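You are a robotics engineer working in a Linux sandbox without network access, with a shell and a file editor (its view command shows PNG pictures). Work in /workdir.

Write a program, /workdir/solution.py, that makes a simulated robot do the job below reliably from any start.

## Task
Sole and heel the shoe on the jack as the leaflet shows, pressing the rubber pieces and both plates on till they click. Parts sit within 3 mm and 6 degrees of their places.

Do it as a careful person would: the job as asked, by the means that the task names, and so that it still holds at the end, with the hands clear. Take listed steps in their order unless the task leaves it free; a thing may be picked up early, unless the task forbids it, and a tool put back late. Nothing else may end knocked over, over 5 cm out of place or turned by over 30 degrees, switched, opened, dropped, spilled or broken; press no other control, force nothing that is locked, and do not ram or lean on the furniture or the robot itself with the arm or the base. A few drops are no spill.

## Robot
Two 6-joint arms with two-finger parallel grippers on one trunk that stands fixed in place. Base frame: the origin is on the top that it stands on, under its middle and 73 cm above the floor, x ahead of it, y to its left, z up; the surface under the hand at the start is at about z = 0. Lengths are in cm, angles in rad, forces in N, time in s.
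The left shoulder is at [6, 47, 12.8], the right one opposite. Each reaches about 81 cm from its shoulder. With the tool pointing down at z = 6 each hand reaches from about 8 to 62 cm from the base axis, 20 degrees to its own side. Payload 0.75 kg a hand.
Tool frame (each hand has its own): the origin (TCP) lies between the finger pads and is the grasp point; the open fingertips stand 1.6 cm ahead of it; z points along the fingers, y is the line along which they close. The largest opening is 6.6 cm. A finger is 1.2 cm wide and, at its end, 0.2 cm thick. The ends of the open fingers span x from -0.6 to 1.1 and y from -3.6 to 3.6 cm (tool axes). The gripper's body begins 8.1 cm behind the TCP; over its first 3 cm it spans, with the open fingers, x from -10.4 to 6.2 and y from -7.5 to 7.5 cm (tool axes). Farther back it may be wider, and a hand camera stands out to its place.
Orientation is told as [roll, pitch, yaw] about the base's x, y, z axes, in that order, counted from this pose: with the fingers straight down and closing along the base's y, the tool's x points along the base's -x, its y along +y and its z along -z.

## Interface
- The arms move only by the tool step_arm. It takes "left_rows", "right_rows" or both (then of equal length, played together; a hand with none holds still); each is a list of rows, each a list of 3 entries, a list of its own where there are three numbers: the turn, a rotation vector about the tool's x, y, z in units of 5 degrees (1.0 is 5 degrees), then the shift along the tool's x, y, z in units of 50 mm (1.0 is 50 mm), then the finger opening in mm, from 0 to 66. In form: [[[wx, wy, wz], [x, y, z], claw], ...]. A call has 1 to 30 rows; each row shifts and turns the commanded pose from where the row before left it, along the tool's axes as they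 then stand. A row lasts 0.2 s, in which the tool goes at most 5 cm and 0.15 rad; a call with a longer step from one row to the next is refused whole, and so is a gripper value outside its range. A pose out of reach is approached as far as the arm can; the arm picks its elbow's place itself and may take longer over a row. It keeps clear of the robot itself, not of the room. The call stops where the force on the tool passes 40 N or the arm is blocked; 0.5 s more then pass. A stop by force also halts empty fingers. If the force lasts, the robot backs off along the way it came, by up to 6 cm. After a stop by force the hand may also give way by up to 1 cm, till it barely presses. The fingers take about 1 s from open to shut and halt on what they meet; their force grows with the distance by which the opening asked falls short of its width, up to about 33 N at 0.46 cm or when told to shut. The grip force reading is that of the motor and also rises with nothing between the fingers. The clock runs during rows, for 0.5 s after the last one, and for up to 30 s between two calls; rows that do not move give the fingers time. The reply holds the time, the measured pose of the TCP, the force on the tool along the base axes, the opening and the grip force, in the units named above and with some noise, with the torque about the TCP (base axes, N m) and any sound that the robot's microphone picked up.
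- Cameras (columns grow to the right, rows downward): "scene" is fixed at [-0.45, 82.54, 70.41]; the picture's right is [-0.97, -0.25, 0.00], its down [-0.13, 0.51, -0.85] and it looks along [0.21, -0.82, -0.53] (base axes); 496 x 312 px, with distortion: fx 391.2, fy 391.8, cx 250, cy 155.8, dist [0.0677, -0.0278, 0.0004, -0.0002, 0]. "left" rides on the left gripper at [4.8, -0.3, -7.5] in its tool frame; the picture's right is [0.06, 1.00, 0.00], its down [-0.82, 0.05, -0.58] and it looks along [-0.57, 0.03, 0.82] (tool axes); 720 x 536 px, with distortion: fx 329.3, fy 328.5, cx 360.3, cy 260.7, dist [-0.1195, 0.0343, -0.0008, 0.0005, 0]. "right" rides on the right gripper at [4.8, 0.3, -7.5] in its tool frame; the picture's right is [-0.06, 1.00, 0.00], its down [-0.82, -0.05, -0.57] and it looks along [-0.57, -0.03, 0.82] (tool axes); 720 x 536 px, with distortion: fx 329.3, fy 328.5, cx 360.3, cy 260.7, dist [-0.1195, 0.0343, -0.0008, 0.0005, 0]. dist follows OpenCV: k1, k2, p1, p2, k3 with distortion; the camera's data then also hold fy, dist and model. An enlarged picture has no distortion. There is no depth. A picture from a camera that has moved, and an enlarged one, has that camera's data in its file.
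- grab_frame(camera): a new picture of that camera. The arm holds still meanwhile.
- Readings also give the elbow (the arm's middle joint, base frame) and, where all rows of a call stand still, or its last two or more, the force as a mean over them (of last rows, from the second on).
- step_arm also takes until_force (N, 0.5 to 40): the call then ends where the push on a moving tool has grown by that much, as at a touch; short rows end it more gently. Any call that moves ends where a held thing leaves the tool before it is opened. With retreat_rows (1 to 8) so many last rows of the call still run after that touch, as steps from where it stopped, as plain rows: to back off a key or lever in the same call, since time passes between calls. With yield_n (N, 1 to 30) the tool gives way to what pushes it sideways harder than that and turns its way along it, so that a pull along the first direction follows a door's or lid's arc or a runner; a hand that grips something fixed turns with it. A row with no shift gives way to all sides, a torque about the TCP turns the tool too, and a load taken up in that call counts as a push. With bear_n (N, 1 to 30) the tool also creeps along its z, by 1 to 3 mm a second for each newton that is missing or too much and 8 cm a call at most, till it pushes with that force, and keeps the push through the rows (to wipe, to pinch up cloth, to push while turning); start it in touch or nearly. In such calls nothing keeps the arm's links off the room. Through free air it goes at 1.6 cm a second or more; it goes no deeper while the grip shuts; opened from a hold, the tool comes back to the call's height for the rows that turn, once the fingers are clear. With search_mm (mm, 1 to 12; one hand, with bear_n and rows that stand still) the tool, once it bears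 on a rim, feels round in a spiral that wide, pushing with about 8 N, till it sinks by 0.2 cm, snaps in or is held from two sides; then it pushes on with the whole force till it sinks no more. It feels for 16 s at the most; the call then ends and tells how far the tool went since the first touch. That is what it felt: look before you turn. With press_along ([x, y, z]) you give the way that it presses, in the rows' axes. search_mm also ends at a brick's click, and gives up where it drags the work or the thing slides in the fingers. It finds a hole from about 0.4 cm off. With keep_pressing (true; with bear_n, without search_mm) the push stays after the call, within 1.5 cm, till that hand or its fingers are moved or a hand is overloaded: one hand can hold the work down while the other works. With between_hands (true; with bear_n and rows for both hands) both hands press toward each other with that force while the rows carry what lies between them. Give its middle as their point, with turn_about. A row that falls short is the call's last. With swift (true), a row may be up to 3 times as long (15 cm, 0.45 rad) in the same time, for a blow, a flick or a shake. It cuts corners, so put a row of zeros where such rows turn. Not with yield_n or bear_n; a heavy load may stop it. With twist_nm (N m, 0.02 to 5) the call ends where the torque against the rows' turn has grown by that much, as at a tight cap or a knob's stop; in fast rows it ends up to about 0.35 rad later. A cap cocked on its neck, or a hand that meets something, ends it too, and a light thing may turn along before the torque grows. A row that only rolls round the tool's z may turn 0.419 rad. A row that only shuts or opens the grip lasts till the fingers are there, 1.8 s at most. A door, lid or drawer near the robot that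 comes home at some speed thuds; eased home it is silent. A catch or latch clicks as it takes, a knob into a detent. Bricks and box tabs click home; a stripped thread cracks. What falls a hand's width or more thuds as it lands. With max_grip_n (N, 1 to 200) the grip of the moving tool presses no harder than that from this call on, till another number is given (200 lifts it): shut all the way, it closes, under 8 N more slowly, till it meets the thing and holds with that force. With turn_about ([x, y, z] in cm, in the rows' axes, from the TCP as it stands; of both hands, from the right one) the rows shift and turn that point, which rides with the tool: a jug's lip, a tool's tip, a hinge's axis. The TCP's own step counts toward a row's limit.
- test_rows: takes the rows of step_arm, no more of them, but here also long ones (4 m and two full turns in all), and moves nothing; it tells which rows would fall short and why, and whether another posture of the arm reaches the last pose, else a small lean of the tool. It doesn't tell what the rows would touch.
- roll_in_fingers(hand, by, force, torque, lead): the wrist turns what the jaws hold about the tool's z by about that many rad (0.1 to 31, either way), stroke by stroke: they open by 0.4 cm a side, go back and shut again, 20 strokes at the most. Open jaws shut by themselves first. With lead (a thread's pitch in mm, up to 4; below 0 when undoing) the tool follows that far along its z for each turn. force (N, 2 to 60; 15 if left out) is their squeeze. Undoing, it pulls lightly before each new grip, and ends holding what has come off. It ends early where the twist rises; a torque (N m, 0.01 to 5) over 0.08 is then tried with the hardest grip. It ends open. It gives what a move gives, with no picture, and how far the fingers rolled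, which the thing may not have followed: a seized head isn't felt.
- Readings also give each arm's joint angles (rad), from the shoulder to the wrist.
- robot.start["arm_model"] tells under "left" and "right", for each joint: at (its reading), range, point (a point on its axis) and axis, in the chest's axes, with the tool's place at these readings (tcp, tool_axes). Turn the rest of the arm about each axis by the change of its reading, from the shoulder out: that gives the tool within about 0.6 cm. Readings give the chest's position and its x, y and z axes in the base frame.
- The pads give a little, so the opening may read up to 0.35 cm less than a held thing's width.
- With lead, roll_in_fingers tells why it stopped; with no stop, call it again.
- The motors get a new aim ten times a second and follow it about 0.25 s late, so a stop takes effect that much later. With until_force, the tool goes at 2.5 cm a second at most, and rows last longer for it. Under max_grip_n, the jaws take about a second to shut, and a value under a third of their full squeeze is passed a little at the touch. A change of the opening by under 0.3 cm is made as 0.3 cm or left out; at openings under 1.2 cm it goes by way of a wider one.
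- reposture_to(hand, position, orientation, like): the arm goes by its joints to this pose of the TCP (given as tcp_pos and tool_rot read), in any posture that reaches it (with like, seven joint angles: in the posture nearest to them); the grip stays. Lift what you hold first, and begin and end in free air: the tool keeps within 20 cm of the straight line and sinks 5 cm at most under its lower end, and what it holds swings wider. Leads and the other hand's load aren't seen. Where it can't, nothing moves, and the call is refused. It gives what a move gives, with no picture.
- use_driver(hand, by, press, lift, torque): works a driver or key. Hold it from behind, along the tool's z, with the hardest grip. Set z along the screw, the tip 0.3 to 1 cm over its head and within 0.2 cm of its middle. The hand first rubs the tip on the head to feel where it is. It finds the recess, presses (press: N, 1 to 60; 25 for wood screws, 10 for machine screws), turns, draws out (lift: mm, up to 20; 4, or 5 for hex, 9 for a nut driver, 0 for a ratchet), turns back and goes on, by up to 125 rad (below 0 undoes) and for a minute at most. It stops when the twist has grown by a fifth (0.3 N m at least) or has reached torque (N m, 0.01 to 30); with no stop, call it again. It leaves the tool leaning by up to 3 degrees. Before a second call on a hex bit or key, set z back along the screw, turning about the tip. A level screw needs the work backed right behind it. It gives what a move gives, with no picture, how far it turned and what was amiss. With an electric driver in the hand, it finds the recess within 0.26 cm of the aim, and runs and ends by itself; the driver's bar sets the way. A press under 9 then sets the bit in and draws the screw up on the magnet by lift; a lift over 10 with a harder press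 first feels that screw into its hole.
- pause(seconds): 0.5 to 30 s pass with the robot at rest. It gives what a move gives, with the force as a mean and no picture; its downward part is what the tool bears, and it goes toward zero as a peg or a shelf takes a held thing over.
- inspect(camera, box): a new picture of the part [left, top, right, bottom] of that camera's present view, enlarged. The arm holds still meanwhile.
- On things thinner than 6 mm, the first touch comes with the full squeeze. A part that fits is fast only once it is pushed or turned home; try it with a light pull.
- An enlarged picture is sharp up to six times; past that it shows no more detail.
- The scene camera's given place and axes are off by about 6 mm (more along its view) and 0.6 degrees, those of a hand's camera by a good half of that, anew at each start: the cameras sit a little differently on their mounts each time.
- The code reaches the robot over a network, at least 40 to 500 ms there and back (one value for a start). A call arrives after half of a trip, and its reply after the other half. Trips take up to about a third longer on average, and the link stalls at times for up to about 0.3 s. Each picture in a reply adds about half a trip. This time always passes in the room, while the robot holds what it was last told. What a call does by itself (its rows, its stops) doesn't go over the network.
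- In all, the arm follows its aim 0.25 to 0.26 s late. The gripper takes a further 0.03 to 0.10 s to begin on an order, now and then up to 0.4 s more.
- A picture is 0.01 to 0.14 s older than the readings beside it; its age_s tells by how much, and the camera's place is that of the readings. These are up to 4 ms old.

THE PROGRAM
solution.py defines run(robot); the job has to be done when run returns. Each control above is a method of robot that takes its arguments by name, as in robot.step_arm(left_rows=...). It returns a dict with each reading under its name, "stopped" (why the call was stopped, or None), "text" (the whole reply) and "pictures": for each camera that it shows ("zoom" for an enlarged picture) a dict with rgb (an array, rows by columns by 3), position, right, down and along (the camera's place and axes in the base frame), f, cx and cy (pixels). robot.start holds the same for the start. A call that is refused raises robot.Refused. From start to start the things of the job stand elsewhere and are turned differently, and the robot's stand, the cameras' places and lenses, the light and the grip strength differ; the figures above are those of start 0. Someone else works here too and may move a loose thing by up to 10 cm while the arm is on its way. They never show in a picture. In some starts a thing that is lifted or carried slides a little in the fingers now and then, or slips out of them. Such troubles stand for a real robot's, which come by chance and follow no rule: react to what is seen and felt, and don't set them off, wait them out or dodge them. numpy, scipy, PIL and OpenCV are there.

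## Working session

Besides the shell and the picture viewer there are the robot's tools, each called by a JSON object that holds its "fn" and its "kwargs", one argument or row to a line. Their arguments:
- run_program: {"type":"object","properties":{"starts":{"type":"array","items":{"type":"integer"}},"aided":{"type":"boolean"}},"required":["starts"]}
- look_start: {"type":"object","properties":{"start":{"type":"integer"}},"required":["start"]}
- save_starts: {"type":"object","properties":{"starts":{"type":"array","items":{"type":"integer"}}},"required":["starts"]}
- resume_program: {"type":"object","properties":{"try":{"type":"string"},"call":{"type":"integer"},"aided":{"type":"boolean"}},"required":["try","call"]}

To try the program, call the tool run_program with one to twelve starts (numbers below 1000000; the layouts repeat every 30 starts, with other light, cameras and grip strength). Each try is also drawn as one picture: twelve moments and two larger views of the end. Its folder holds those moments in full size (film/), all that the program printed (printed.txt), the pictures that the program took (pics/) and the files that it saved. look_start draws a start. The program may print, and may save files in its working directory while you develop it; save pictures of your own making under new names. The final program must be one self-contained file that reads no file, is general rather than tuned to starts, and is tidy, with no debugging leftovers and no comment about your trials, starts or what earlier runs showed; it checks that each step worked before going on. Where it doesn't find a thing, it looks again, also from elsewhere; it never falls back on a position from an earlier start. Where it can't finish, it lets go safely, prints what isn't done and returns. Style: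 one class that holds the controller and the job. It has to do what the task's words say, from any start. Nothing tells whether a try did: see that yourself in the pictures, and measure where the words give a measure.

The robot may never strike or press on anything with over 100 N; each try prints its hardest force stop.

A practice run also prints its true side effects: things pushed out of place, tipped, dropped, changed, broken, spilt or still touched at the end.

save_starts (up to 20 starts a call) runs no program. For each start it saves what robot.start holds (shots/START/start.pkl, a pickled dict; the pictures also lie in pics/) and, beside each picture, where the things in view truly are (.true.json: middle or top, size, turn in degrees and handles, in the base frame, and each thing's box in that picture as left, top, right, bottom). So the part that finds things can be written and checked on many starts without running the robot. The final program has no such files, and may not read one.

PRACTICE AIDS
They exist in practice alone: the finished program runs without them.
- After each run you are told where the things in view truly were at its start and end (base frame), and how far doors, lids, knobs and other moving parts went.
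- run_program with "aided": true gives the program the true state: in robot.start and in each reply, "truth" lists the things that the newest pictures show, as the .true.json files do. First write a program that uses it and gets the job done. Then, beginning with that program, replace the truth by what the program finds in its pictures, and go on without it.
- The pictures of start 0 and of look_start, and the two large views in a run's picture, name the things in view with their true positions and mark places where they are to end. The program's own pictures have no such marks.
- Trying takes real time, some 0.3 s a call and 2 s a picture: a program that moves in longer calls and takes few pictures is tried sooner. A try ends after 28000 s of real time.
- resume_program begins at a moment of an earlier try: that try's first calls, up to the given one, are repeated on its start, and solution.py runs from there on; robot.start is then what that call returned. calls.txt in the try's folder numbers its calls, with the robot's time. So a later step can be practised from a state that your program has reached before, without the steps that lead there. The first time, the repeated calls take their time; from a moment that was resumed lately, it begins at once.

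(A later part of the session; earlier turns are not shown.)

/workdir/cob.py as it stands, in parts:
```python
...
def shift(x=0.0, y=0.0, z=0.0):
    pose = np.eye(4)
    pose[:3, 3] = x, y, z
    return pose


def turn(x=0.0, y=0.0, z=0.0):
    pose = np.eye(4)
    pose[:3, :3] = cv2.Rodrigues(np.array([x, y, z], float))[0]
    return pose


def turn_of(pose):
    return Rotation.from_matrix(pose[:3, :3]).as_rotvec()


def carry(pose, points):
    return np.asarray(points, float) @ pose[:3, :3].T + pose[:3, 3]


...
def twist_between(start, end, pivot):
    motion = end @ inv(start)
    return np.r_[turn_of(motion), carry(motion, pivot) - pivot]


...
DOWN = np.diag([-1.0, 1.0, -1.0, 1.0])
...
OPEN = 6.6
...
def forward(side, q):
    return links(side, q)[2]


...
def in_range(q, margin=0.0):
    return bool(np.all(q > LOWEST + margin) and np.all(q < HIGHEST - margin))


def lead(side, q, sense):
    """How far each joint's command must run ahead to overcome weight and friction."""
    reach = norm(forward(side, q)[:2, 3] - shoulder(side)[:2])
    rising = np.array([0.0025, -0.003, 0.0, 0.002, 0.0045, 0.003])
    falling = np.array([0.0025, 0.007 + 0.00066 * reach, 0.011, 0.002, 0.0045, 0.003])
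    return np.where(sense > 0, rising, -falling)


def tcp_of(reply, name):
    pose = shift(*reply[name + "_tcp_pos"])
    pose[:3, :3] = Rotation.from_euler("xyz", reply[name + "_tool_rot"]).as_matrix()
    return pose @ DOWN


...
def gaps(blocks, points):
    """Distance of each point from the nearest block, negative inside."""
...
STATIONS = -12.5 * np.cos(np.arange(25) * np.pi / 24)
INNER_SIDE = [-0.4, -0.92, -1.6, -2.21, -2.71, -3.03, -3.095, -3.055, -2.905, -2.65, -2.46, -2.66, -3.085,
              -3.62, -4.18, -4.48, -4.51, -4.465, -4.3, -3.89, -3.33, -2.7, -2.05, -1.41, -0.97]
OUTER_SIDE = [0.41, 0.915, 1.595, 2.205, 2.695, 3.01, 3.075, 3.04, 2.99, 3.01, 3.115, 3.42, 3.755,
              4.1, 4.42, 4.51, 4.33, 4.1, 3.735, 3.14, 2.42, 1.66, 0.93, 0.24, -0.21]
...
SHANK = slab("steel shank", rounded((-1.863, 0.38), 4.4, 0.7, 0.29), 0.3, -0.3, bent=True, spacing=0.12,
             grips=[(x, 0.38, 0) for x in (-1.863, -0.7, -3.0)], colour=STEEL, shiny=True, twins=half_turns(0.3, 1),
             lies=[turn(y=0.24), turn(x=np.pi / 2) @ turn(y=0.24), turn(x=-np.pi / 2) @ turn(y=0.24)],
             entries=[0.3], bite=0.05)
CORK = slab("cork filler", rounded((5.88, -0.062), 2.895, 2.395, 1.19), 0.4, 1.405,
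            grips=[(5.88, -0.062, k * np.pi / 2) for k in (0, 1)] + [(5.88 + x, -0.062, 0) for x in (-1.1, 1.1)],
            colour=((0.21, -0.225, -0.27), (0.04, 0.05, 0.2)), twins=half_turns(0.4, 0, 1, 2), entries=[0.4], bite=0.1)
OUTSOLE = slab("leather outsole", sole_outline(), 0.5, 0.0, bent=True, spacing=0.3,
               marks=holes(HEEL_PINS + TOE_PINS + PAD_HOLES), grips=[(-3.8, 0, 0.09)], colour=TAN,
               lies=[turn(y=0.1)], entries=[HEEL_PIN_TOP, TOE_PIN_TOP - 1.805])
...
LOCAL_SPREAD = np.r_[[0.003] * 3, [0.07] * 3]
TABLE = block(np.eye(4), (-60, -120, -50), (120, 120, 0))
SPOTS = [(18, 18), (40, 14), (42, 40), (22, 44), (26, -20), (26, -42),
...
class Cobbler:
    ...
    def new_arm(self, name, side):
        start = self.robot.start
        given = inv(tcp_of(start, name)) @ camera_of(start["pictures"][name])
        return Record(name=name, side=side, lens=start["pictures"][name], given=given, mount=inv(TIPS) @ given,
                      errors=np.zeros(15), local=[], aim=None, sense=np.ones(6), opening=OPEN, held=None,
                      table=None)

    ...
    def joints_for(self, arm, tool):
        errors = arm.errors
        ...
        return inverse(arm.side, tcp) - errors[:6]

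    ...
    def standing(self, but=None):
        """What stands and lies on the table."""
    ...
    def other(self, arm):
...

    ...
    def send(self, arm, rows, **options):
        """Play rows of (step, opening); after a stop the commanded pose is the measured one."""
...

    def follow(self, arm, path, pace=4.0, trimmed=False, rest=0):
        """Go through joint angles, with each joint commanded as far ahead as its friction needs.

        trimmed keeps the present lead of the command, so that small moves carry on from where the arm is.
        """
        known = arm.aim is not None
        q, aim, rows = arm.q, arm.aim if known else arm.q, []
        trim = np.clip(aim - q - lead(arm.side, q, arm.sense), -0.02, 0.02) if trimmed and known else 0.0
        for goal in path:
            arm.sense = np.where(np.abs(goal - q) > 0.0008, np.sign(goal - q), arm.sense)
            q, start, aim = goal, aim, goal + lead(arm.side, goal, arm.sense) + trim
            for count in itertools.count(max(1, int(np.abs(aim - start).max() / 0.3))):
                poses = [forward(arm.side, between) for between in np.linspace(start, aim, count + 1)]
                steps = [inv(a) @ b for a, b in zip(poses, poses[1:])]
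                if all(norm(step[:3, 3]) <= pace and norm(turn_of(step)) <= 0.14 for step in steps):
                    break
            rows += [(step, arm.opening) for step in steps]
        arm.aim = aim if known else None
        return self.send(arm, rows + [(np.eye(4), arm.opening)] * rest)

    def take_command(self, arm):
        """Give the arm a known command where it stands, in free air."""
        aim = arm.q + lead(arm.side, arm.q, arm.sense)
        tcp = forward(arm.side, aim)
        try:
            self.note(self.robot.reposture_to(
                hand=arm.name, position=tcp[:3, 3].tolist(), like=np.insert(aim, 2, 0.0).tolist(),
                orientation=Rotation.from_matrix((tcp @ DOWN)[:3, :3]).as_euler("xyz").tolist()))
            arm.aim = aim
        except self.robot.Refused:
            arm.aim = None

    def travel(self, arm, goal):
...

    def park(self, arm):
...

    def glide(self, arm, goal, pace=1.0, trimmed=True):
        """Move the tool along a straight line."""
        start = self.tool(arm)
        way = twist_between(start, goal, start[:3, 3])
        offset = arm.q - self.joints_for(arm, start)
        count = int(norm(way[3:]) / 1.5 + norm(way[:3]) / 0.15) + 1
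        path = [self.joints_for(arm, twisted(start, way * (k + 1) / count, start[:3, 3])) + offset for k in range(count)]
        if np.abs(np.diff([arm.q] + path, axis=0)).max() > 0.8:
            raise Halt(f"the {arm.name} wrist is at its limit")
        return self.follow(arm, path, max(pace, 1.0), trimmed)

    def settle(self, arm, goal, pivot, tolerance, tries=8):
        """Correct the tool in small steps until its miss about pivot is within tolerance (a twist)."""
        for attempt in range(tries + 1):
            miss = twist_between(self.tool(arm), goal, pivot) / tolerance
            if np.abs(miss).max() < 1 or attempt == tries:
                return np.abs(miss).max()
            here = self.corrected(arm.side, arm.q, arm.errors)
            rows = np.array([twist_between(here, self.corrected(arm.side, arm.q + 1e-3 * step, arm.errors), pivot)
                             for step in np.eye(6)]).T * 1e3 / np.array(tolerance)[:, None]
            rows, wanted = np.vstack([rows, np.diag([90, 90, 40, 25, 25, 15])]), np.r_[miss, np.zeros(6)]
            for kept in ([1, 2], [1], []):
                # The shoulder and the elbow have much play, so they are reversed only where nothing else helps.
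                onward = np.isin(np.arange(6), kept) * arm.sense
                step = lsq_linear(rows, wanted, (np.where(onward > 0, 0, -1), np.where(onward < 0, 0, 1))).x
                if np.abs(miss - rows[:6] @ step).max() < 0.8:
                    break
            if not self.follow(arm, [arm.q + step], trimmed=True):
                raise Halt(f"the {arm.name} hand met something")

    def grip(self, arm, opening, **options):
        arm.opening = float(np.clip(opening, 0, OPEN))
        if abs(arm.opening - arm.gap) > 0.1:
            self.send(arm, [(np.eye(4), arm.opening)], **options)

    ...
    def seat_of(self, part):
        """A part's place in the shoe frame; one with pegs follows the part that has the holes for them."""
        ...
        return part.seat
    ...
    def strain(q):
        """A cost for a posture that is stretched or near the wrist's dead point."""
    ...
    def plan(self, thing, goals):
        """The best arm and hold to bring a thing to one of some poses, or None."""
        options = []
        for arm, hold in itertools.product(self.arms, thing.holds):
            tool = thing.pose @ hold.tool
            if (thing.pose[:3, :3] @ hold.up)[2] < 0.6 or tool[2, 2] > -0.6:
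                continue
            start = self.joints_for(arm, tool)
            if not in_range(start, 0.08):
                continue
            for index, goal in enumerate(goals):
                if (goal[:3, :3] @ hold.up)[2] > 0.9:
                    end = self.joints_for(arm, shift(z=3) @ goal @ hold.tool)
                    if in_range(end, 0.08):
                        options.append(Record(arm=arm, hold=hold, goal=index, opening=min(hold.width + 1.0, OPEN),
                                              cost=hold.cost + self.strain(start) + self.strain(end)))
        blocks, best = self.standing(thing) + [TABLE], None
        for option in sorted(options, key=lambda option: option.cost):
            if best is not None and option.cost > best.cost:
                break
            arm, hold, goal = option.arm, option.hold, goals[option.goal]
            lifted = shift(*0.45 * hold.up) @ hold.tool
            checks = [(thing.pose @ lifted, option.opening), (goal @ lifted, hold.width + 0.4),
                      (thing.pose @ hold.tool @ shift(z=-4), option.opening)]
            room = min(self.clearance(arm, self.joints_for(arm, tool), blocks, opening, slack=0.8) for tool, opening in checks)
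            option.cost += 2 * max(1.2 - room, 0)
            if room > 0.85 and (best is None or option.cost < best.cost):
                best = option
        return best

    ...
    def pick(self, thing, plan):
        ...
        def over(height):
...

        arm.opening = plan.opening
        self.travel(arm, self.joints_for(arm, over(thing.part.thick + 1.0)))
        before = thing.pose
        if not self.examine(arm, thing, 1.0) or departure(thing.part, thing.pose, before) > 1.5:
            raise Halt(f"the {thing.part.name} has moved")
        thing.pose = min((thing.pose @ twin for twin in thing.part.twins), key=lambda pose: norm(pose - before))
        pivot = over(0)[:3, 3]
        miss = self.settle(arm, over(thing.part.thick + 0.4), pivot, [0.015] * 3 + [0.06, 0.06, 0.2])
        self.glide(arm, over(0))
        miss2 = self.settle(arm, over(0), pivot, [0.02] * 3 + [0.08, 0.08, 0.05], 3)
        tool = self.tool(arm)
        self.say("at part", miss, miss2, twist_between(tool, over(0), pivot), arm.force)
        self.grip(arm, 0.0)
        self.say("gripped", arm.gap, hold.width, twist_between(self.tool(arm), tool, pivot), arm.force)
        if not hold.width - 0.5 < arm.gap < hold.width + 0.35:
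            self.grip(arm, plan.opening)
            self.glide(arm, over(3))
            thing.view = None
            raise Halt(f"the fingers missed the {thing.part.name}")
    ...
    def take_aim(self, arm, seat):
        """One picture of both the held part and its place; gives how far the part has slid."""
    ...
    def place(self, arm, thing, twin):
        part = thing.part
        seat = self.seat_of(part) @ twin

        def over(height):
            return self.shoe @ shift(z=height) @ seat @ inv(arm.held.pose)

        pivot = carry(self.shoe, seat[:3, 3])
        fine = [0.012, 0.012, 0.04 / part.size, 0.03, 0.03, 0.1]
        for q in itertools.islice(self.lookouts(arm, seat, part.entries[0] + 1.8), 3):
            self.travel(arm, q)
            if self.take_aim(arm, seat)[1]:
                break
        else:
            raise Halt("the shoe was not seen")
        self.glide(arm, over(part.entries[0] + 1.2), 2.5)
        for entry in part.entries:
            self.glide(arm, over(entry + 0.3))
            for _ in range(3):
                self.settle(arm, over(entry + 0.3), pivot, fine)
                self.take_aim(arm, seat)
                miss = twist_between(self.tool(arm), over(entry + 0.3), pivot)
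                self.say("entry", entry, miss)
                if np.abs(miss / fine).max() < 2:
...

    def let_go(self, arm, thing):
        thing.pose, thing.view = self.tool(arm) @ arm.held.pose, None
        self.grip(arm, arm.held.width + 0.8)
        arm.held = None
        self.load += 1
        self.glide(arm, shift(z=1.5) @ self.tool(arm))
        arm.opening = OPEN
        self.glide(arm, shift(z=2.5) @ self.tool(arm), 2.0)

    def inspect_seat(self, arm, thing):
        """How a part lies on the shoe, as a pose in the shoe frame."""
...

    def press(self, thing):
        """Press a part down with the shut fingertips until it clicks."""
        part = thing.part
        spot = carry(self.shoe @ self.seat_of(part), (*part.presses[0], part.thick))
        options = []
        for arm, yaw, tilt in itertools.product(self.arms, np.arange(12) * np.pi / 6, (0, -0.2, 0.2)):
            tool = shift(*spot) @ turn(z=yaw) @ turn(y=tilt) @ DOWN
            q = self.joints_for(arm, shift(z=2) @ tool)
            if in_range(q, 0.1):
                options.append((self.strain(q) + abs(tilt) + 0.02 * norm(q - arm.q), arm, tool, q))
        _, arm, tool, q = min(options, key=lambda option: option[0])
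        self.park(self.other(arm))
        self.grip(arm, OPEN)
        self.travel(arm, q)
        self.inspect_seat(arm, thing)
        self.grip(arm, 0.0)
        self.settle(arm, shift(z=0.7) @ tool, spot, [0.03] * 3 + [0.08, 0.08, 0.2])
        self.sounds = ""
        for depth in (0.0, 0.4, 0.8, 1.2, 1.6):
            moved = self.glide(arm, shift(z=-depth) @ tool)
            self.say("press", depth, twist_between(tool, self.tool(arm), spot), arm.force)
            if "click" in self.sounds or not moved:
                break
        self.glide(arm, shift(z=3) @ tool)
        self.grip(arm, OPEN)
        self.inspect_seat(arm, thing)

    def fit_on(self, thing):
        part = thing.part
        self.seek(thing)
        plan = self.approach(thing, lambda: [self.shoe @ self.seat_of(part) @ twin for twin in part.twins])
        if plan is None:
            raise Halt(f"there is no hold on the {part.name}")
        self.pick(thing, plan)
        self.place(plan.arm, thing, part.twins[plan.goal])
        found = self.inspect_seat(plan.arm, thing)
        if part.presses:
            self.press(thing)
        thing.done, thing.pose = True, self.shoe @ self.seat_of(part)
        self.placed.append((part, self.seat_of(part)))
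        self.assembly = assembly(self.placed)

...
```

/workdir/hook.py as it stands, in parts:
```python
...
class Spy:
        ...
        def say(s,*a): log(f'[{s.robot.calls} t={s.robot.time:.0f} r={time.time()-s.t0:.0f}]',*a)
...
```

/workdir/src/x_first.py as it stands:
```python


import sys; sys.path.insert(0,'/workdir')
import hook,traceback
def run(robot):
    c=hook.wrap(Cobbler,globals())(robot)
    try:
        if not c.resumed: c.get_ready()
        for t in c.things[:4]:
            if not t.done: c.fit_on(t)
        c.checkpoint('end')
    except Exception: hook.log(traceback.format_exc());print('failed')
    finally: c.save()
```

```bash
cd /workdir; python - <<'E'
p='src/a_base.py';s=open(p).read()
a=s.index('    rising = np.array([0.0025');b=s.index('def tcp_of')
s=s[:a]+'''    rising = np.array([0.002, 0.004 - 0.00019 * reach, -0.001, 0.002, 0.0, 0.002])
    falling = np.array([-0.002, -0.011 - 0.00057 * reach, -0.012, 0.0, -0.005, -0.001])
    return np.where(sense > 0, rising, falling)


'''+s[b:]
open(p,'w').write(s)
p='src/d_control.py';s=open(p).read()
a=s.index('    def follow(');b=s.index('    def take_command')
s=s[:a]+'''    def follow(self, arm, path, pace=4.0, sway=0.0, rest=0, learn=True):
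        """Go through joint angles, with each joint commanded as far ahead as its friction needs.

        A slight sway about the tool's axis carries small moves through the dead band of the arm's own
        control. What a joint still trails by is learnt for the next move, unless the hand may be in touch.
        """
        known = arm.aim is not None
        q, aim, poses = arm.q, arm.aim if known else arm.q, []
        for goal in path:
            arm.sense = np.where(np.abs(goal - q) > [0.0008, 0.002, 0.002, 0.0008, 0.0008, 0.0008], np.sign(goal - q), arm.sense)
            q, start = goal, aim
            aim = goal + lead(arm.side, goal, arm.sense) + np.where(arm.sense > 0, *arm.trim)
            for count in itertools.count(max(1, int(np.abs(aim - start).max() / 0.3))):
                leg = [forward(arm.side, between) for between in np.linspace(start, aim, count + 1)]
                steps = [inv(a) @ b for a, b in zip(leg, leg[1:])]
                if all(norm(step[:3, 3]) <= pace and norm(turn_of(step)) <= 0.125 for step in steps):
                    break
            poses += leg[1:] if poses else leg
        poses += poses[-1:] * rest
        for k in range(1, len(poses) - 1):
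            poses[k] = poses[k] @ turn(z=sway * (-1) ** (len(poses) - k + 1))
        arm.aim = aim if known else None
        if not self.send(arm, [(inv(a) @ b, arm.opening) for a, b in zip(poses, poses[1:])]):
            return False
        if known and learn:
            branch = np.array([arm.sense > 0, arm.sense < 0]) | [True, False, False, True, True, True]
            arm.trim = np.clip(arm.trim + 0.7 * branch * (q - arm.q), -0.015, 0.015)
        return True

'''+s[b:]
s=s.replace("sense=np.ones(6), opening=OPEN, held=None,\n                      table=None)","sense=np.ones(6), trim=np.zeros((2, 6)),\n                      opening=OPEN, held=None, table=None)")
s=s.replace('''            arm.aim = aim
        except self.robot.Refused''','''            arm.aim, arm.trim = aim, np.zeros((2, 6))
        except self.robot.Refused''')
s=s.replace("def glide(self, arm, goal, pace=1.0, trimmed=True):","def glide(self, arm, goal, pace=1.0, **options):").replace("return self.follow(arm, path, max(pace, 1.0), trimmed)","return self.follow(arm, path, pace, **options)")
s=s.replace("if not self.follow(arm, [arm.q + step], trimmed=True):","if not self.follow(arm, [arm.q + step], sway=SWAY, rest=2):")
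s=s.replace('''            miss = twist_between(self.tool(arm), goal, pivot) / tolerance
''','''            miss = twist_between(self.tool(arm), goal, pivot) / tolerance
            self.say("      settle", miss * tolerance, arm.sense)
''')
s=s.replace('''    def grip(self, arm, opening''','''    def lower(self, arm, goal):
        """Go gently down to a pose, or as far as the way is free; gives how far short the tool stays."""
        trim = arm.trim
        for attempt in range(2):
            before = self.tool(arm)[2, 3] - goal[2, 3]
            self.glide(arm, goal, max(0.3, before / 6), sway=SWAY, rest=1, learn=False)
            short = self.tool(arm)[2, 3] - goal[2, 3]
            self.say("      lower", twist_between(self.tool(arm), goal, goal[:3, 3]), arm.force, arm.trim[0])
            if not 0.07 < short < 0.35:
                break
            arm.trim = trim + [[0, 0.004, 0, 0, 0, 0], [0] * 6]
        arm.trim = trim
        return short

    def relax(self, arm):
        """Command the hand to where it is, so that it no longer pushes."""
        self.follow(arm, [arm.q], learn=False)

    def grip(self, arm, opening''')
s=s.replace("TABLE = block","SWAY = 0.008\nTABLE = block")
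open(p,'w').write(s)

p='src/e_job.py';s=open(p).read()
s=s.replace('''        blocks, best = self.standing(thing) + [TABLE], None
''','''        blocks, best = self.standing(thing) + [TABLE], None
        ground = [TABLE] + self.furniture["boards"]
''').replace('''            lifted = shift(*0.45 * hold.up) @ hold.tool
            checks = [(thing.pose @ lifted, option.opening), (goal @ lifted, hold.width + 0.4),
                      (thing.pose @ hold.tool @ shift(z=-4), option.opening)]
''','''            lifted = shift(*0.45 * hold.up) @ hold.tool
            sunk = max(-gaps(ground, (thing.pose @ hold.tool)[None, :3, 3])[0], 0)
            checks = [(shift(z=sunk) @ thing.pose @ lifted, option.opening), (goal @ lifted, hold.width + 0.4),
                      (thing.pose @ hold.tool @ shift(z=-4), option.opening)]
''')
s=s.replace('''        miss = self.settle(arm, over(thing.part.thick + 0.4), pivot, [0.015] * 3 + [0.06, 0.06, 0.2])
        self.glide(arm, over(0))
        miss2 = self.settle(arm, over(0), pivot, [0.02] * 3 + [0.08, 0.08, 0.05], 3)
''','''        miss = self.settle(arm, over(thing.part.thick + 0.4), pivot, [0.015] * 3 + [0.08, 0.08, 0.3])
        miss2 = self.lower(arm, over(0))
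        if miss2 < -0.12:
            self.settle(arm, over(0), pivot, [0.03] * 3 + [0.12, 0.12, 0.07], 3)
''')
a=s.index("        self.glide(arm, over(part.entries[0] + 1.2), 2.5)");b=s.index("    def let_go")
s=s[:a]+'''        self.glide(arm, over(part.entries[0] + 1.5), 2.5)
        for entry in part.entries:
            self.glide(arm, over(entry + 0.35), rest=1)
            self.take_aim(arm, seat)
            self.say("entry", entry, self.settle(arm, over(entry + 0.3), pivot, fine, 6))
            depth = entry - part.bite if part is SHANK or part is CORK else max(entry - 0.6, 0.0)
            self.say("down", self.lower(arm, over(depth)))
            self.take_aim(arm, seat)
            self.say("down", twist_between(self.tool(arm), over(depth), pivot), arm.force)
        if depth > 0.4:
            self.say("home", self.lower(arm, over(0.05)))
        self.relax(arm)
        self.let_go(arm, thing)

'''+s[b:]
s=s.replace("0.04 / part.size, 0.03, 0.03, 0.1]","0.05 / part.size, 0.04, 0.04, 0.2]")
s=s.replace("        self.glide(arm, shift(z=1.5) @ self.tool(arm))\n        arm.opening = OPEN\n        self.glide(arm, shift(z=2.5) @ self.tool(arm), 2.0)","        self.glide(arm, shift(z=1.5) @ self.tool(arm), 1.5)\n        arm.opening = OPEN\n        self.glide(arm, shift(z=2.5) @ self.tool(arm), 2.0)")
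a=s.index("    def press(self");b=s.index("    def fit_on")
s=s[:a]+'''    def poise(self, thing, spot):
        """Bring the better placed hand over a spot of a part on the shoe, with its fingers shut."""
        spot = carry(self.shoe @ self.seat_of(thing.part), (*spot, thing.part.thick))
        options = []
        for arm, yaw, tilt in itertools.product(self.arms, np.arange(12) * np.pi / 6, (0, -0.2, 0.2)):
            tool = shift(*spot) @ turn(z=yaw) @ turn(y=tilt) @ DOWN
            q = self.joints_for(arm, shift(z=3.5) @ tool)
            if in_range(q, 0.1):
                options.append((self.strain(q) + abs(tilt) + 0.05 * norm(q - arm.q), arm, tool, q))
        _, arm, tool, q = min(options, key=lambda option: option[0])
        self.park(self.other(arm))
        self.grip(arm, OPEN)
        self.travel(arm, q)
        self.inspect_seat(arm, thing)
        self.grip(arm, 0.0)
        self.glide(arm, shift(z=0.9) @ tool, rest=1)
        self.settle(arm, shift(z=0.8) @ tool, spot, [0.03] * 3 + [0.12, 0.12, 0.3])
        return arm, tool

    def rub(self, thing):
        """Work a part into its hollow, with small circles of the fingertips on it."""
        arm, tool = self.poise(thing, (0, 0))
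        self.say("touch", self.lower(arm, tool))
        self.relax(arm)
        for radius in (0.3, 0.5):
            for angle in np.arange(0, 2 * np.pi, np.pi / 2) + np.pi / 4:
                goal = shift(radius * np.cos(angle), radius * np.sin(angle), -0.25) @ tool
                start, aim = forward(arm.side, arm.aim), self.joints_for(arm, goal) + arm.q - self.joints_for(arm, self.tool(arm))
                aim = aim + lead(arm.side, aim, np.ones(6)) + arm.trim[0]
                self.send(arm, [(inv(start) @ forward(arm.side, aim), 0.0)])
                arm.aim = aim
                self.say("   rub", twist_between(tool, self.tool(arm), tool[:3, 3]), arm.force)
        self.glide(arm, shift(z=3.5) @ tool, 2.0)
        self.grip(arm, OPEN)
        self.inspect_seat(arm, thing)

    def press(self, thing):
        """Press a part down with the shut fingertips until it clicks."""
        arm, tool = self.poise(thing, thing.part.presses[0])
        self.sounds = ""
        for depth in (0.0, 0.4, 0.8, 1.2, 1.6, 2.0):
            moved = self.glide(arm, shift(z=-depth) @ tool, 0.4, learn=False)
            self.say("press", depth, twist_between(tool, self.tool(arm), tool[:3, 3]), arm.force)
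            if "click" in self.sounds or not moved:
                break
        self.glide(arm, shift(z=3.5) @ tool, 2.0)
        self.grip(arm, OPEN)
        self.inspect_seat(arm, thing)

'''+s[b:]
s=s.replace('''        if part.presses:
            self.press(thing)''','''        if part is SHANK or part is CORK:
            self.rub(thing)
        if part.presses:
            self.press(thing)''')
open(p,'w').write(s)
p='src/b_shapes.py';s=open(p).read()
s=s.replace("entries=[0.3], bite=0.05","entries=[0.3], bite=-0.03").replace("grips=[(-3.8, 0, 0.09)]","grips=[(-3.8, 0, 0.09), (-2.7, 0, 0.0), (-5.2, 0, 0.08), (-7.2, 0, 0.03)]")
open(p,'w').write(s)
p='src/x_first.py';s=open(p).read()
s=s.replace("c.things[:4]","c.things")
open(p,'w').write(s)
E
python build.py x_first; python -c "
from cob import *
for x in np.arange(-10,0,.5): print(x,np.interp(x,STATIONS,OUTER_SIDE)-np.interp(x,STATIONS,INNER_SIDE),[round((np.interp(x+.3,STATIONS,S)-np.interp(x-.3,STATIONS,S))/.6,2) for S in (INNER_SIDE,OUTER_SIDE)])"
```

```text
-10.0 5.981922264042215 [np.float64(-0.25), np.float64(0.24)]
-9.5 6.090273706949834 [np.float64(-0.06), np.float64(0.06)]
-9.0 6.150565967348166 [np.float64(-0.04), np.float64(0.04)]
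-8.5 6.149327863046187 [np.float64(0.03), np.float64(-0.03)]
-8.0 6.118823116928898 [np.float64(0.03), np.float64(-0.03)]
-7.5 6.078888720314593 [np.float64(0.09), np.float64(-0.03)]
-7.0 6.005333232188756 [np.float64(0.11), np.float64(-0.04)]
-6.5 5.931777744062918 [np.float64(0.12), np.float64(-0.03)]
-6.0 5.85493745730248 [np.float64(0.17), np.float64(0.01)]
-5.5 5.774812371907442 [np.float64(0.17), np.float64(0.01)]
-5.0 5.694687286512403 [np.float64(0.17), np.float64(0.02)]
-4.5 5.6444338490372905 [np.float64(0.12), np.float64(0.07)]
-4.0 5.616984474159323 [np.float64(0.12), np.float64(0.07)]
-3.5 5.589535099281356 [np.float64(0.11), np.float64(0.08)]
-3.0 5.649077530924341 [np.float64(-0.1), np.float64(0.18)]
-2.5 5.806529793822458 [np.float64(-0.12), np.float64(0.19)]
-2.0 5.9639820567205755 [np.float64(-0.12), np.float64(0.19)]
-1.5 6.141289661110717 [np.float64(-0.22), np.float64(0.2)]
-1.0 6.3741931074071445 [np.float64(-0.26), np.float64(0.21)]
-0.5 6.607096553703572 [np.float64(-0.26), np.float64(0.21)]
```

{"fn": "run_program", "kwargs": {
  "starts": [0,2],
  "aided": true
}}

```text
start 0: the program ran to its end; ended at 432 s after 246 calls; force stops 0; side effects: sole lift0 is still touched; sole lift0 does not stay where it was left; picture: runs/020_start0/film.png
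truly, at the start (base frame, cm): steel shank middle [40.0, 4.9, 0.3], turned -137.0 degrees; cork filler middle [28.2, 26.1, 2.0], turned -73.0 degrees; leather outsole middle [12.9, 15.5, 1.2], turned 155.0 degrees; brown heel lift middle [25.0, -25.0, 2.1], turned -101.0 degrees; tan heel lift middle [34.2, -26.8, 2.1], turned -101.0 degrees; brown heel lift middle [32.4, -35.8, 2.1], turned -101.0 degrees; tan heel lift middle [23.2, -34.0, 2.1], turned -101.0 degrees; rubber heel piece middle [21.4, -43.0, 2.1], turned -101.0 degrees; brass heel plate middle [31.1, -42.3, 1.8], turned -101.0 degrees; steel toe plate middle [30.1, -47.9, 2.0], turned -101.0 degrees; rubber grip pad middle [30.9, 17.3, 1.8], turned -73.0 degrees; lasted shoe middle [27.5, -6.0, 10.3], turned -90.0 degrees; heel parts board middle [27.7, -35.1, 0.9], turned -101.0 degrees; leaflet middle [57.0, -24.6, 13.3], turned -93.0 degrees; sole parts board middle [22.0, 25.8, 1.8], turned -73.0 degrees
truly, at the end (base frame, cm): steel shank middle [27.8, -4.1, 13.9], turned -90.0 degrees; cork filler middle [27.2, -11.8, 15.0], turned 89.0 degrees; leather outsole middle [36.6, -4.1, 0.6], turned -87.0 degrees; brown heel lift middle [20.4, 2.8, 17.8], turned -90.0 degrees; brown heel lift middle [27.4, 3.0, 13.5], turned -90.0 degrees; tan heel lift middle [27.5, 3.4, 16.5], turned -90.0 degrees; rubber heel piece middle [21.4, -43.0, 2.1], turned -101.0 degrees; brass heel plate middle [31.1, -42.3, 1.8], turned -101.0 degrees; steel toe plate middle [30.1, -47.9, 2.0], turned -101.0 degrees; rubber grip pad middle [30.9, 17.3, 1.8], turned -73.0 degrees; lasted shoe middle [27.4, -6.0, 10.3], turned -90.0 degrees; sole parts board middle [22.0, 25.8, 1.8], turned -73.0 degrees; heel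 parts board middle [27.7, -35.1, 0.9], turned -101.0 degrees; leaflet middle [57.0, -24.6, 13.3], turned -93.0 degrees
failed

start 2: the program ran to its end; ended at 412 s after 224 calls; force stops 0; side effects: none; picture: runs/020_start2/film.png
truly, at the start (base frame, cm): steel shank middle [45.5, 7.8, 0.3], turned 143.0 degrees; cork filler middle [47.6, 22.8, 2.0], turned -102.0 degrees; leather outsole middle [30.1, 32.3, 1.2], turned -11.0 degrees; brown heel lift middle [23.4, -30.4, 2.1], turned -84.0 degrees; tan heel lift middle [32.7, -29.4, 2.1], turned -84.0 degrees; brown heel lift middle [33.7, -38.6, 2.1], turned -84.0 degrees; tan heel lift middle [24.3, -39.6, 2.1], turned -84.0 degrees; rubber heel piece middle [25.3, -48.7, 2.1], turned -84.0 degrees; brass heel plate middle [34.4, -45.1, 1.8], turned -84.0 degrees; steel toe plate middle [35.1, -50.8, 2.0], turned -84.0 degrees; rubber grip pad middle [45.7, 13.8, 1.8], turned -102.0 degrees; lasted shoe middle [27.5, -6.0, 10.3], turned -90.0 degrees; leaflet middle [56.0, -33.8, 13.3], turned -100.0 degrees; heel parts board middle [29.0, -39.3, 0.9], turned -84.0 degrees; sole parts board middle [42.0, 25.5, 1.8], turned -102.0 degrees
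truly, at the end (base frame, cm): steel shank middle [27.8, -4.2, 13.9], turned -90.0 degrees; leather outsole middle [27.5, -6.0, 14.4], turned -90.0 degrees; brown heel lift middle [23.4, -30.4, 2.1], turned -84.0 degrees; brown heel lift middle [27.5, 2.9, 14.0], turned -90.0 degrees; tan heel lift middle [24.8, -39.7, 2.1], turned -84.0 degrees; rubber heel piece middle [25.3, -48.7, 2.1], turned -84.0 degrees; rubber grip pad middle [45.7, 13.8, 1.8], turned -102.0 degrees; lasted shoe middle [27.5, -6.0, 10.3], turned -90.0 degrees; sole parts board middle [42.0, 25.5, 1.8], turned -102.0 degrees; heel parts board middle [29.0, -39.3, 0.9], turned -84.0 degrees
failed
```

```bash
cd /workdir; cat > lg.sh <<'E'
#!/bin/bash
# lg.sh run from_call to_call [exclude]
awk -v a=$2 -v b=$3 '{ if (match($0,/\[[0-9]+ /)) {n=substr($0,RSTART+1,RLENGTH-2)+0}; if (n>=a && n<=b) print }' /workdir/runs/$1/log.txt | grep -Ev "${4:-   now|  settle}" | sed -E 's/ t=[0-9.]+( r=[0-9]+)?//; s/ +/ /g; s/\b0\./\./g; s/([0-9]\.[0-9]{3})[0-9]+/\1/g; s/(\.[0-9]{3})[0-9]+/\1/g' | cut -c1-200
E
chmod +x lg.sh; ./lg.sh 020_start0 40 190 '   now|  settle|examine| shoe [0-9]'
```

```text
[40] assign leather outsole .87 [12.754 15.742 1.479] 8
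[40] assign rubber grip pad .97 [30.723 17.803 1.539] 3
[40] assign tan heel lift .89 [ 23.013 -33.711 1.816] 3
[40] assign tan heel lift .87 [ 34.424 -26.655 1.48 ] 3
[40] assign brass heel plate .86 [ 31.008 -41.997 1.903] 6
[40] assign brown heel lift .85 [ 32.228 -35.566 2.032] 1
[40] assign cork filler .84 [27.996 26.357 1.867] 1
[40] assign brown heel lift .83 [ 25.008 -24.699 1.921] 3
[40] assign steel shank .83 [39.899 5.31 .191] 15
[40] assign rubber heel piece .81 [ 21.279 -42.718 1.92 ] 2
[40] board .635 [21.652 25.866 -.085]
[40] board .539 [ 28.856 -35.12 -1.396]
[40] posts [np.float64(.566), np.float64(.090)]
[40] posts [np.float64(.153), np.float64(.220)]
[40] CHECKPOINT 40 steel shank
[40] plan steel shank left cost .56 tilt 0 [ .01 -. -.028] w 1.4
[50] lower [ .004 .003 . -.031 -.099 -.176] [ 2.7 -3.8 6.8] [-.001 -.001 .001 . .004 -.001]
[51] lower [-. -.001 . -.025 -.096 -.177] [-11.4 14.8 1.5] [-.001 .003 .001 . .004 -.001]
[51] at part .652 .176 [-. -.001 . -.025 -.096 -.177] [-11.4 14.8 1.5]
[52] gripped 1.27 1.4 [-.005 -.002 . .102 -.059 .022] [-10.1 12.7 1.9]
[55] hold 19 sup .88 seen .79 miss [-.008 .037 .004 -.059 .003 -.183] taken [-.003 .006 .006 -.066 .011 -.051]
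[58] hold 20 sup .87 seen .78 miss [-.025 . -.005 .013 .009 .008] taken [-.002 .001 -.002 .01 .003 .002]
[63] entry .3 .399
[64] lower [ .004 .002 .003 -.017 .118 -.107] [ 2.2 -5.8 5.4] [ .001 .001 -.009 . .004 . ]
[65] lower [ .001 -.001 -.002 .082 .077 .044] [ .6 -1.1 3.2] [ .001 .005 -.009 . .004 . ]
[65] down -.043
[66] hold 21 sup .85 seen .78 miss [-.005 .011 -.002 .001 -.01 -.04 ] taken [-.001 .003 -.001 -.001 -.005 -.007]
[66] down [ .004 -.002 -.002 .08 .061 .041] [ .6 -1.1 3.2]
[71] seat 22 steel shank sup .77 merit .48 [-.104 .059 .004 .015 -.167 -.041]
[74] seat 23 steel shank sup .89 merit .55 [-.306 -.001 -.06 -.017 -.179 .107]
[77] lower [-.008 .008 -.006 -.071 -.02 -.374] [ 6.8 12.7 4.4] [ .001 -.001 .006 -.002 -.002 -.001]
[77] touch .374
[79] rub [ .008 -.006 .005 .046 .103 .335] [ -4.2 -12.4 5.5]
[80] rub [ .01 -.006 -.002 .076 .147 .285] [ 6.3 8.3 16.7]
[81] rub [ .021 -.012 -.001 .069 .144 .281] [ 8.6 16.2 18.1]
[82] rub [ .022 -.009 -.003 .059 .14 .285] [ 1.6 5.2 11.9]
[83] rub [ .01 -.002 . .169 .238 .246] [ -5.4 -11.8 3.7]
[84] rub [ .006 -.008 -.006 .178 .261 .213] [ 6.1 5.6 13.9]
[85] rub [ .023 -.015 -.006 .114 .184 .222] [11.5 19. 16.4]
[86] rub [ .024 -.013 .001 .102 .177 .239] [.7 1.2 7.9]
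[89] seat 24 steel shank sup .68 merit .42 [-.008 .03 .011 .249 -.098 .52 ]
[89] CHECKPOINT 89 cork filler
[89] plan cork filler left cost 1.14 tilt 34 [ .386 -. .382] w 4.79
[97] lower [-.006 -.002 -. .051 -.151 .014] [-2.1 1.1 1.6] [-. -.003 .003 -.003 .003 -.002]
[97] at part .447 -.012 [-.006 -.002 -. .051 -.151 .014] [-2.1 1.1 1.6]
[98] gripped 4.68 4.79 [ .001 . .001 -.032 -.011 .031] [ .6 -2.6 5.5]
[102] hold 27 sup .87 seen .79 miss [ .01 .011 .003 .125 -.007 .068] taken [ .005 .013 . .121 -.008 .066]
[105] hold 28 sup .84 seen .80 miss [ .016 -.008 .009 .009 .009 .023] taken [ .004 -.002 .003 .011 .004 .009]
[107] entry .4 .684
[108] lower [-.001 -.001 .002 -.025 -.124 -.304] [ 5.9 -12. . ] [-.002 .004 -.003 .001 .007 -.001]
[109] lower [ .002 -.006 -.003 .026 -.069 -.088] [-3.5 9.2 2.5] [-.002 .008 -.003 .001 .007 -.001]
[109] down .088
[110] hold 29 sup .82 seen .79 miss [ .012 .029 .014 -.009 -.002 .017] taken [ .002 .005 .003 .007 -.002 .005]
[110] down [ .006 -.002 -.001 .023 -.055 -.085] [-3.5 9.2 2.5]
[115] seat 30 cork filler sup .67 merit .58 [ .026 .059 .009 -.029 -.006 .504]
[118] seat 31 cork filler sup .89 merit .84 [-.041 -.03 -.01 .034 -.133 .504]
[121] lower [ .001 -.002 -. .021 -.016 -.201] [ 3.2 3.7 14. ] [-.002 . .005 . -.001 -.002]
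[122] lower [-.001 -.001 -.001 -. -.051 -.19 ] [ 1.4 3.3 16. ] [-.002 .004 .005 . -.001 -.002]
[122] touch .189
[124] rub [.002 . .001 .023 .06 .199] [ .1 .3 17.1]
[125] rub [ .005 -.005 .001 .029 .062 .19 ] [ 4.6 4.5 18.9]
[126] rub [ .016 -.012 -.002 .023 .049 .195] [ 8.1 12.6 18. ]
[127] rub [ .017 -.009 -.002 .018 .034 .201] [-1.1 .9 11.6]
[128] rub [ .004 -.001 .001 .029 .036 .196] [ -7.5 -11.5 7.5]
[129] rub [ .001 -.007 -.001 .049 .083 .204] [ 5. 1.5 15.6]
[130] rub [ .018 -.015 -.002 .007 .047 .219] [ 9.3 15.7 17.6]
[131] rub [ .02 -.008 -. -.046 -.018 .185] [-4.3 -2.1 7. ]
[134] seat 32 cork filler sup .90 merit .85 [ .01 -.019 -.003 .047 -.132 .407]
[134] CHECKPOINT 134 leather outsole
[134] plan leather outsole left cost .89 tilt 21 [-6.867 .024 -1.309] w 6.088
[145] lower [-.002 -.003 -.003 -.033 -.151 -.04 ] [-.1 .4 3.6] [-.005 . -.002 .001 .006 -.002]
[145] at part .754 .040 [-.002 -.003 -.003 -.033 -.151 -.04 ] [-.1 .4 3.6]
[146] gripped 5.98 6.088 [ .001 . .002 -.021 .021 .04 ] [ .6 -2.5 6.9]
[149] hold 36 sup .27 seen .87 miss [-.01 .087 -.008 .419 .047 -.073] taken [-.011 .083 -.004 .196 .022 .105]
[152] hold 37 sup .32 seen .93 miss [ .141 .063 -.094 .291 .179 .229] taken [ .121 .062 -.081 .292 .129 .196]
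[158] entry 2.95 32.935
[159] lower [ .008 -.003 -.053 -.981 -.407 -.793] [11.5 3.3 18.3] [ .015 .003 -.001 .015 .003 -.015]
[159] down .786
[160] hold 38 sup .27 seen .97 miss [ .023 .042 -.03 .201 .264 .526] taken [ .021 .045 -.025 .293 .194 .377]
[160] down [ .008 -.003 -.053 -1.34 -.389 -.849] [11.5 3.3 18.3]
[162] hold 39 sup .31 seen .80 miss [. .213 .01 1.214 .042 .013] taken [-.002 .212 .012 1.033 .028 .185]
[168] entry .845 35.043
[169] lower [ .052 .007 -.067 -.959 -.004 -2.559] [10.3 1.7 28.3] [ .015 .015 .015 .01 .015 -.015]
[169] down 2.560
[170] hold 40 sup .26 seen .78 miss [-.022 -.073 .019 1.877 .013 -.968] taken [-.023 -.08 .026 1.419 .023 -.457]
[170] down [ .052 .007 -.067 -1.413 -.034 -2.913] [10.3 1.7 28.3]
 [172] step_arm ['heard: thud']
[175] seat 41 leather outsole sup .63 merit .40 [-.007 .002 -.01 .058 -.029 -.494]
[175] CHECKPOINT 175 brown heel lift
[175] plan brown heel lift right cost .09 tilt 14 [2.571 .065 .169] w 5.935
[184] lower [ .001 . .003 -.13 .079 -.065] [1.9 .6 4.7] [-.002 .001 .001 .002 .004 -. ]
[184] at part .841 .064 [ .001 . .003 -.13 .079 -.065] [1.9 .6 4.7]
[185] gripped 5.85 5.935 [ . -. .002 -.003 .005 .031] [ .4 -1.4 4.9]
[188] hold 45 sup .84 seen .68 miss [-.012 -.101 -.008 .093 -.004 .241] taken [-.01 -.079 -.007 .109 .001 .104]
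```

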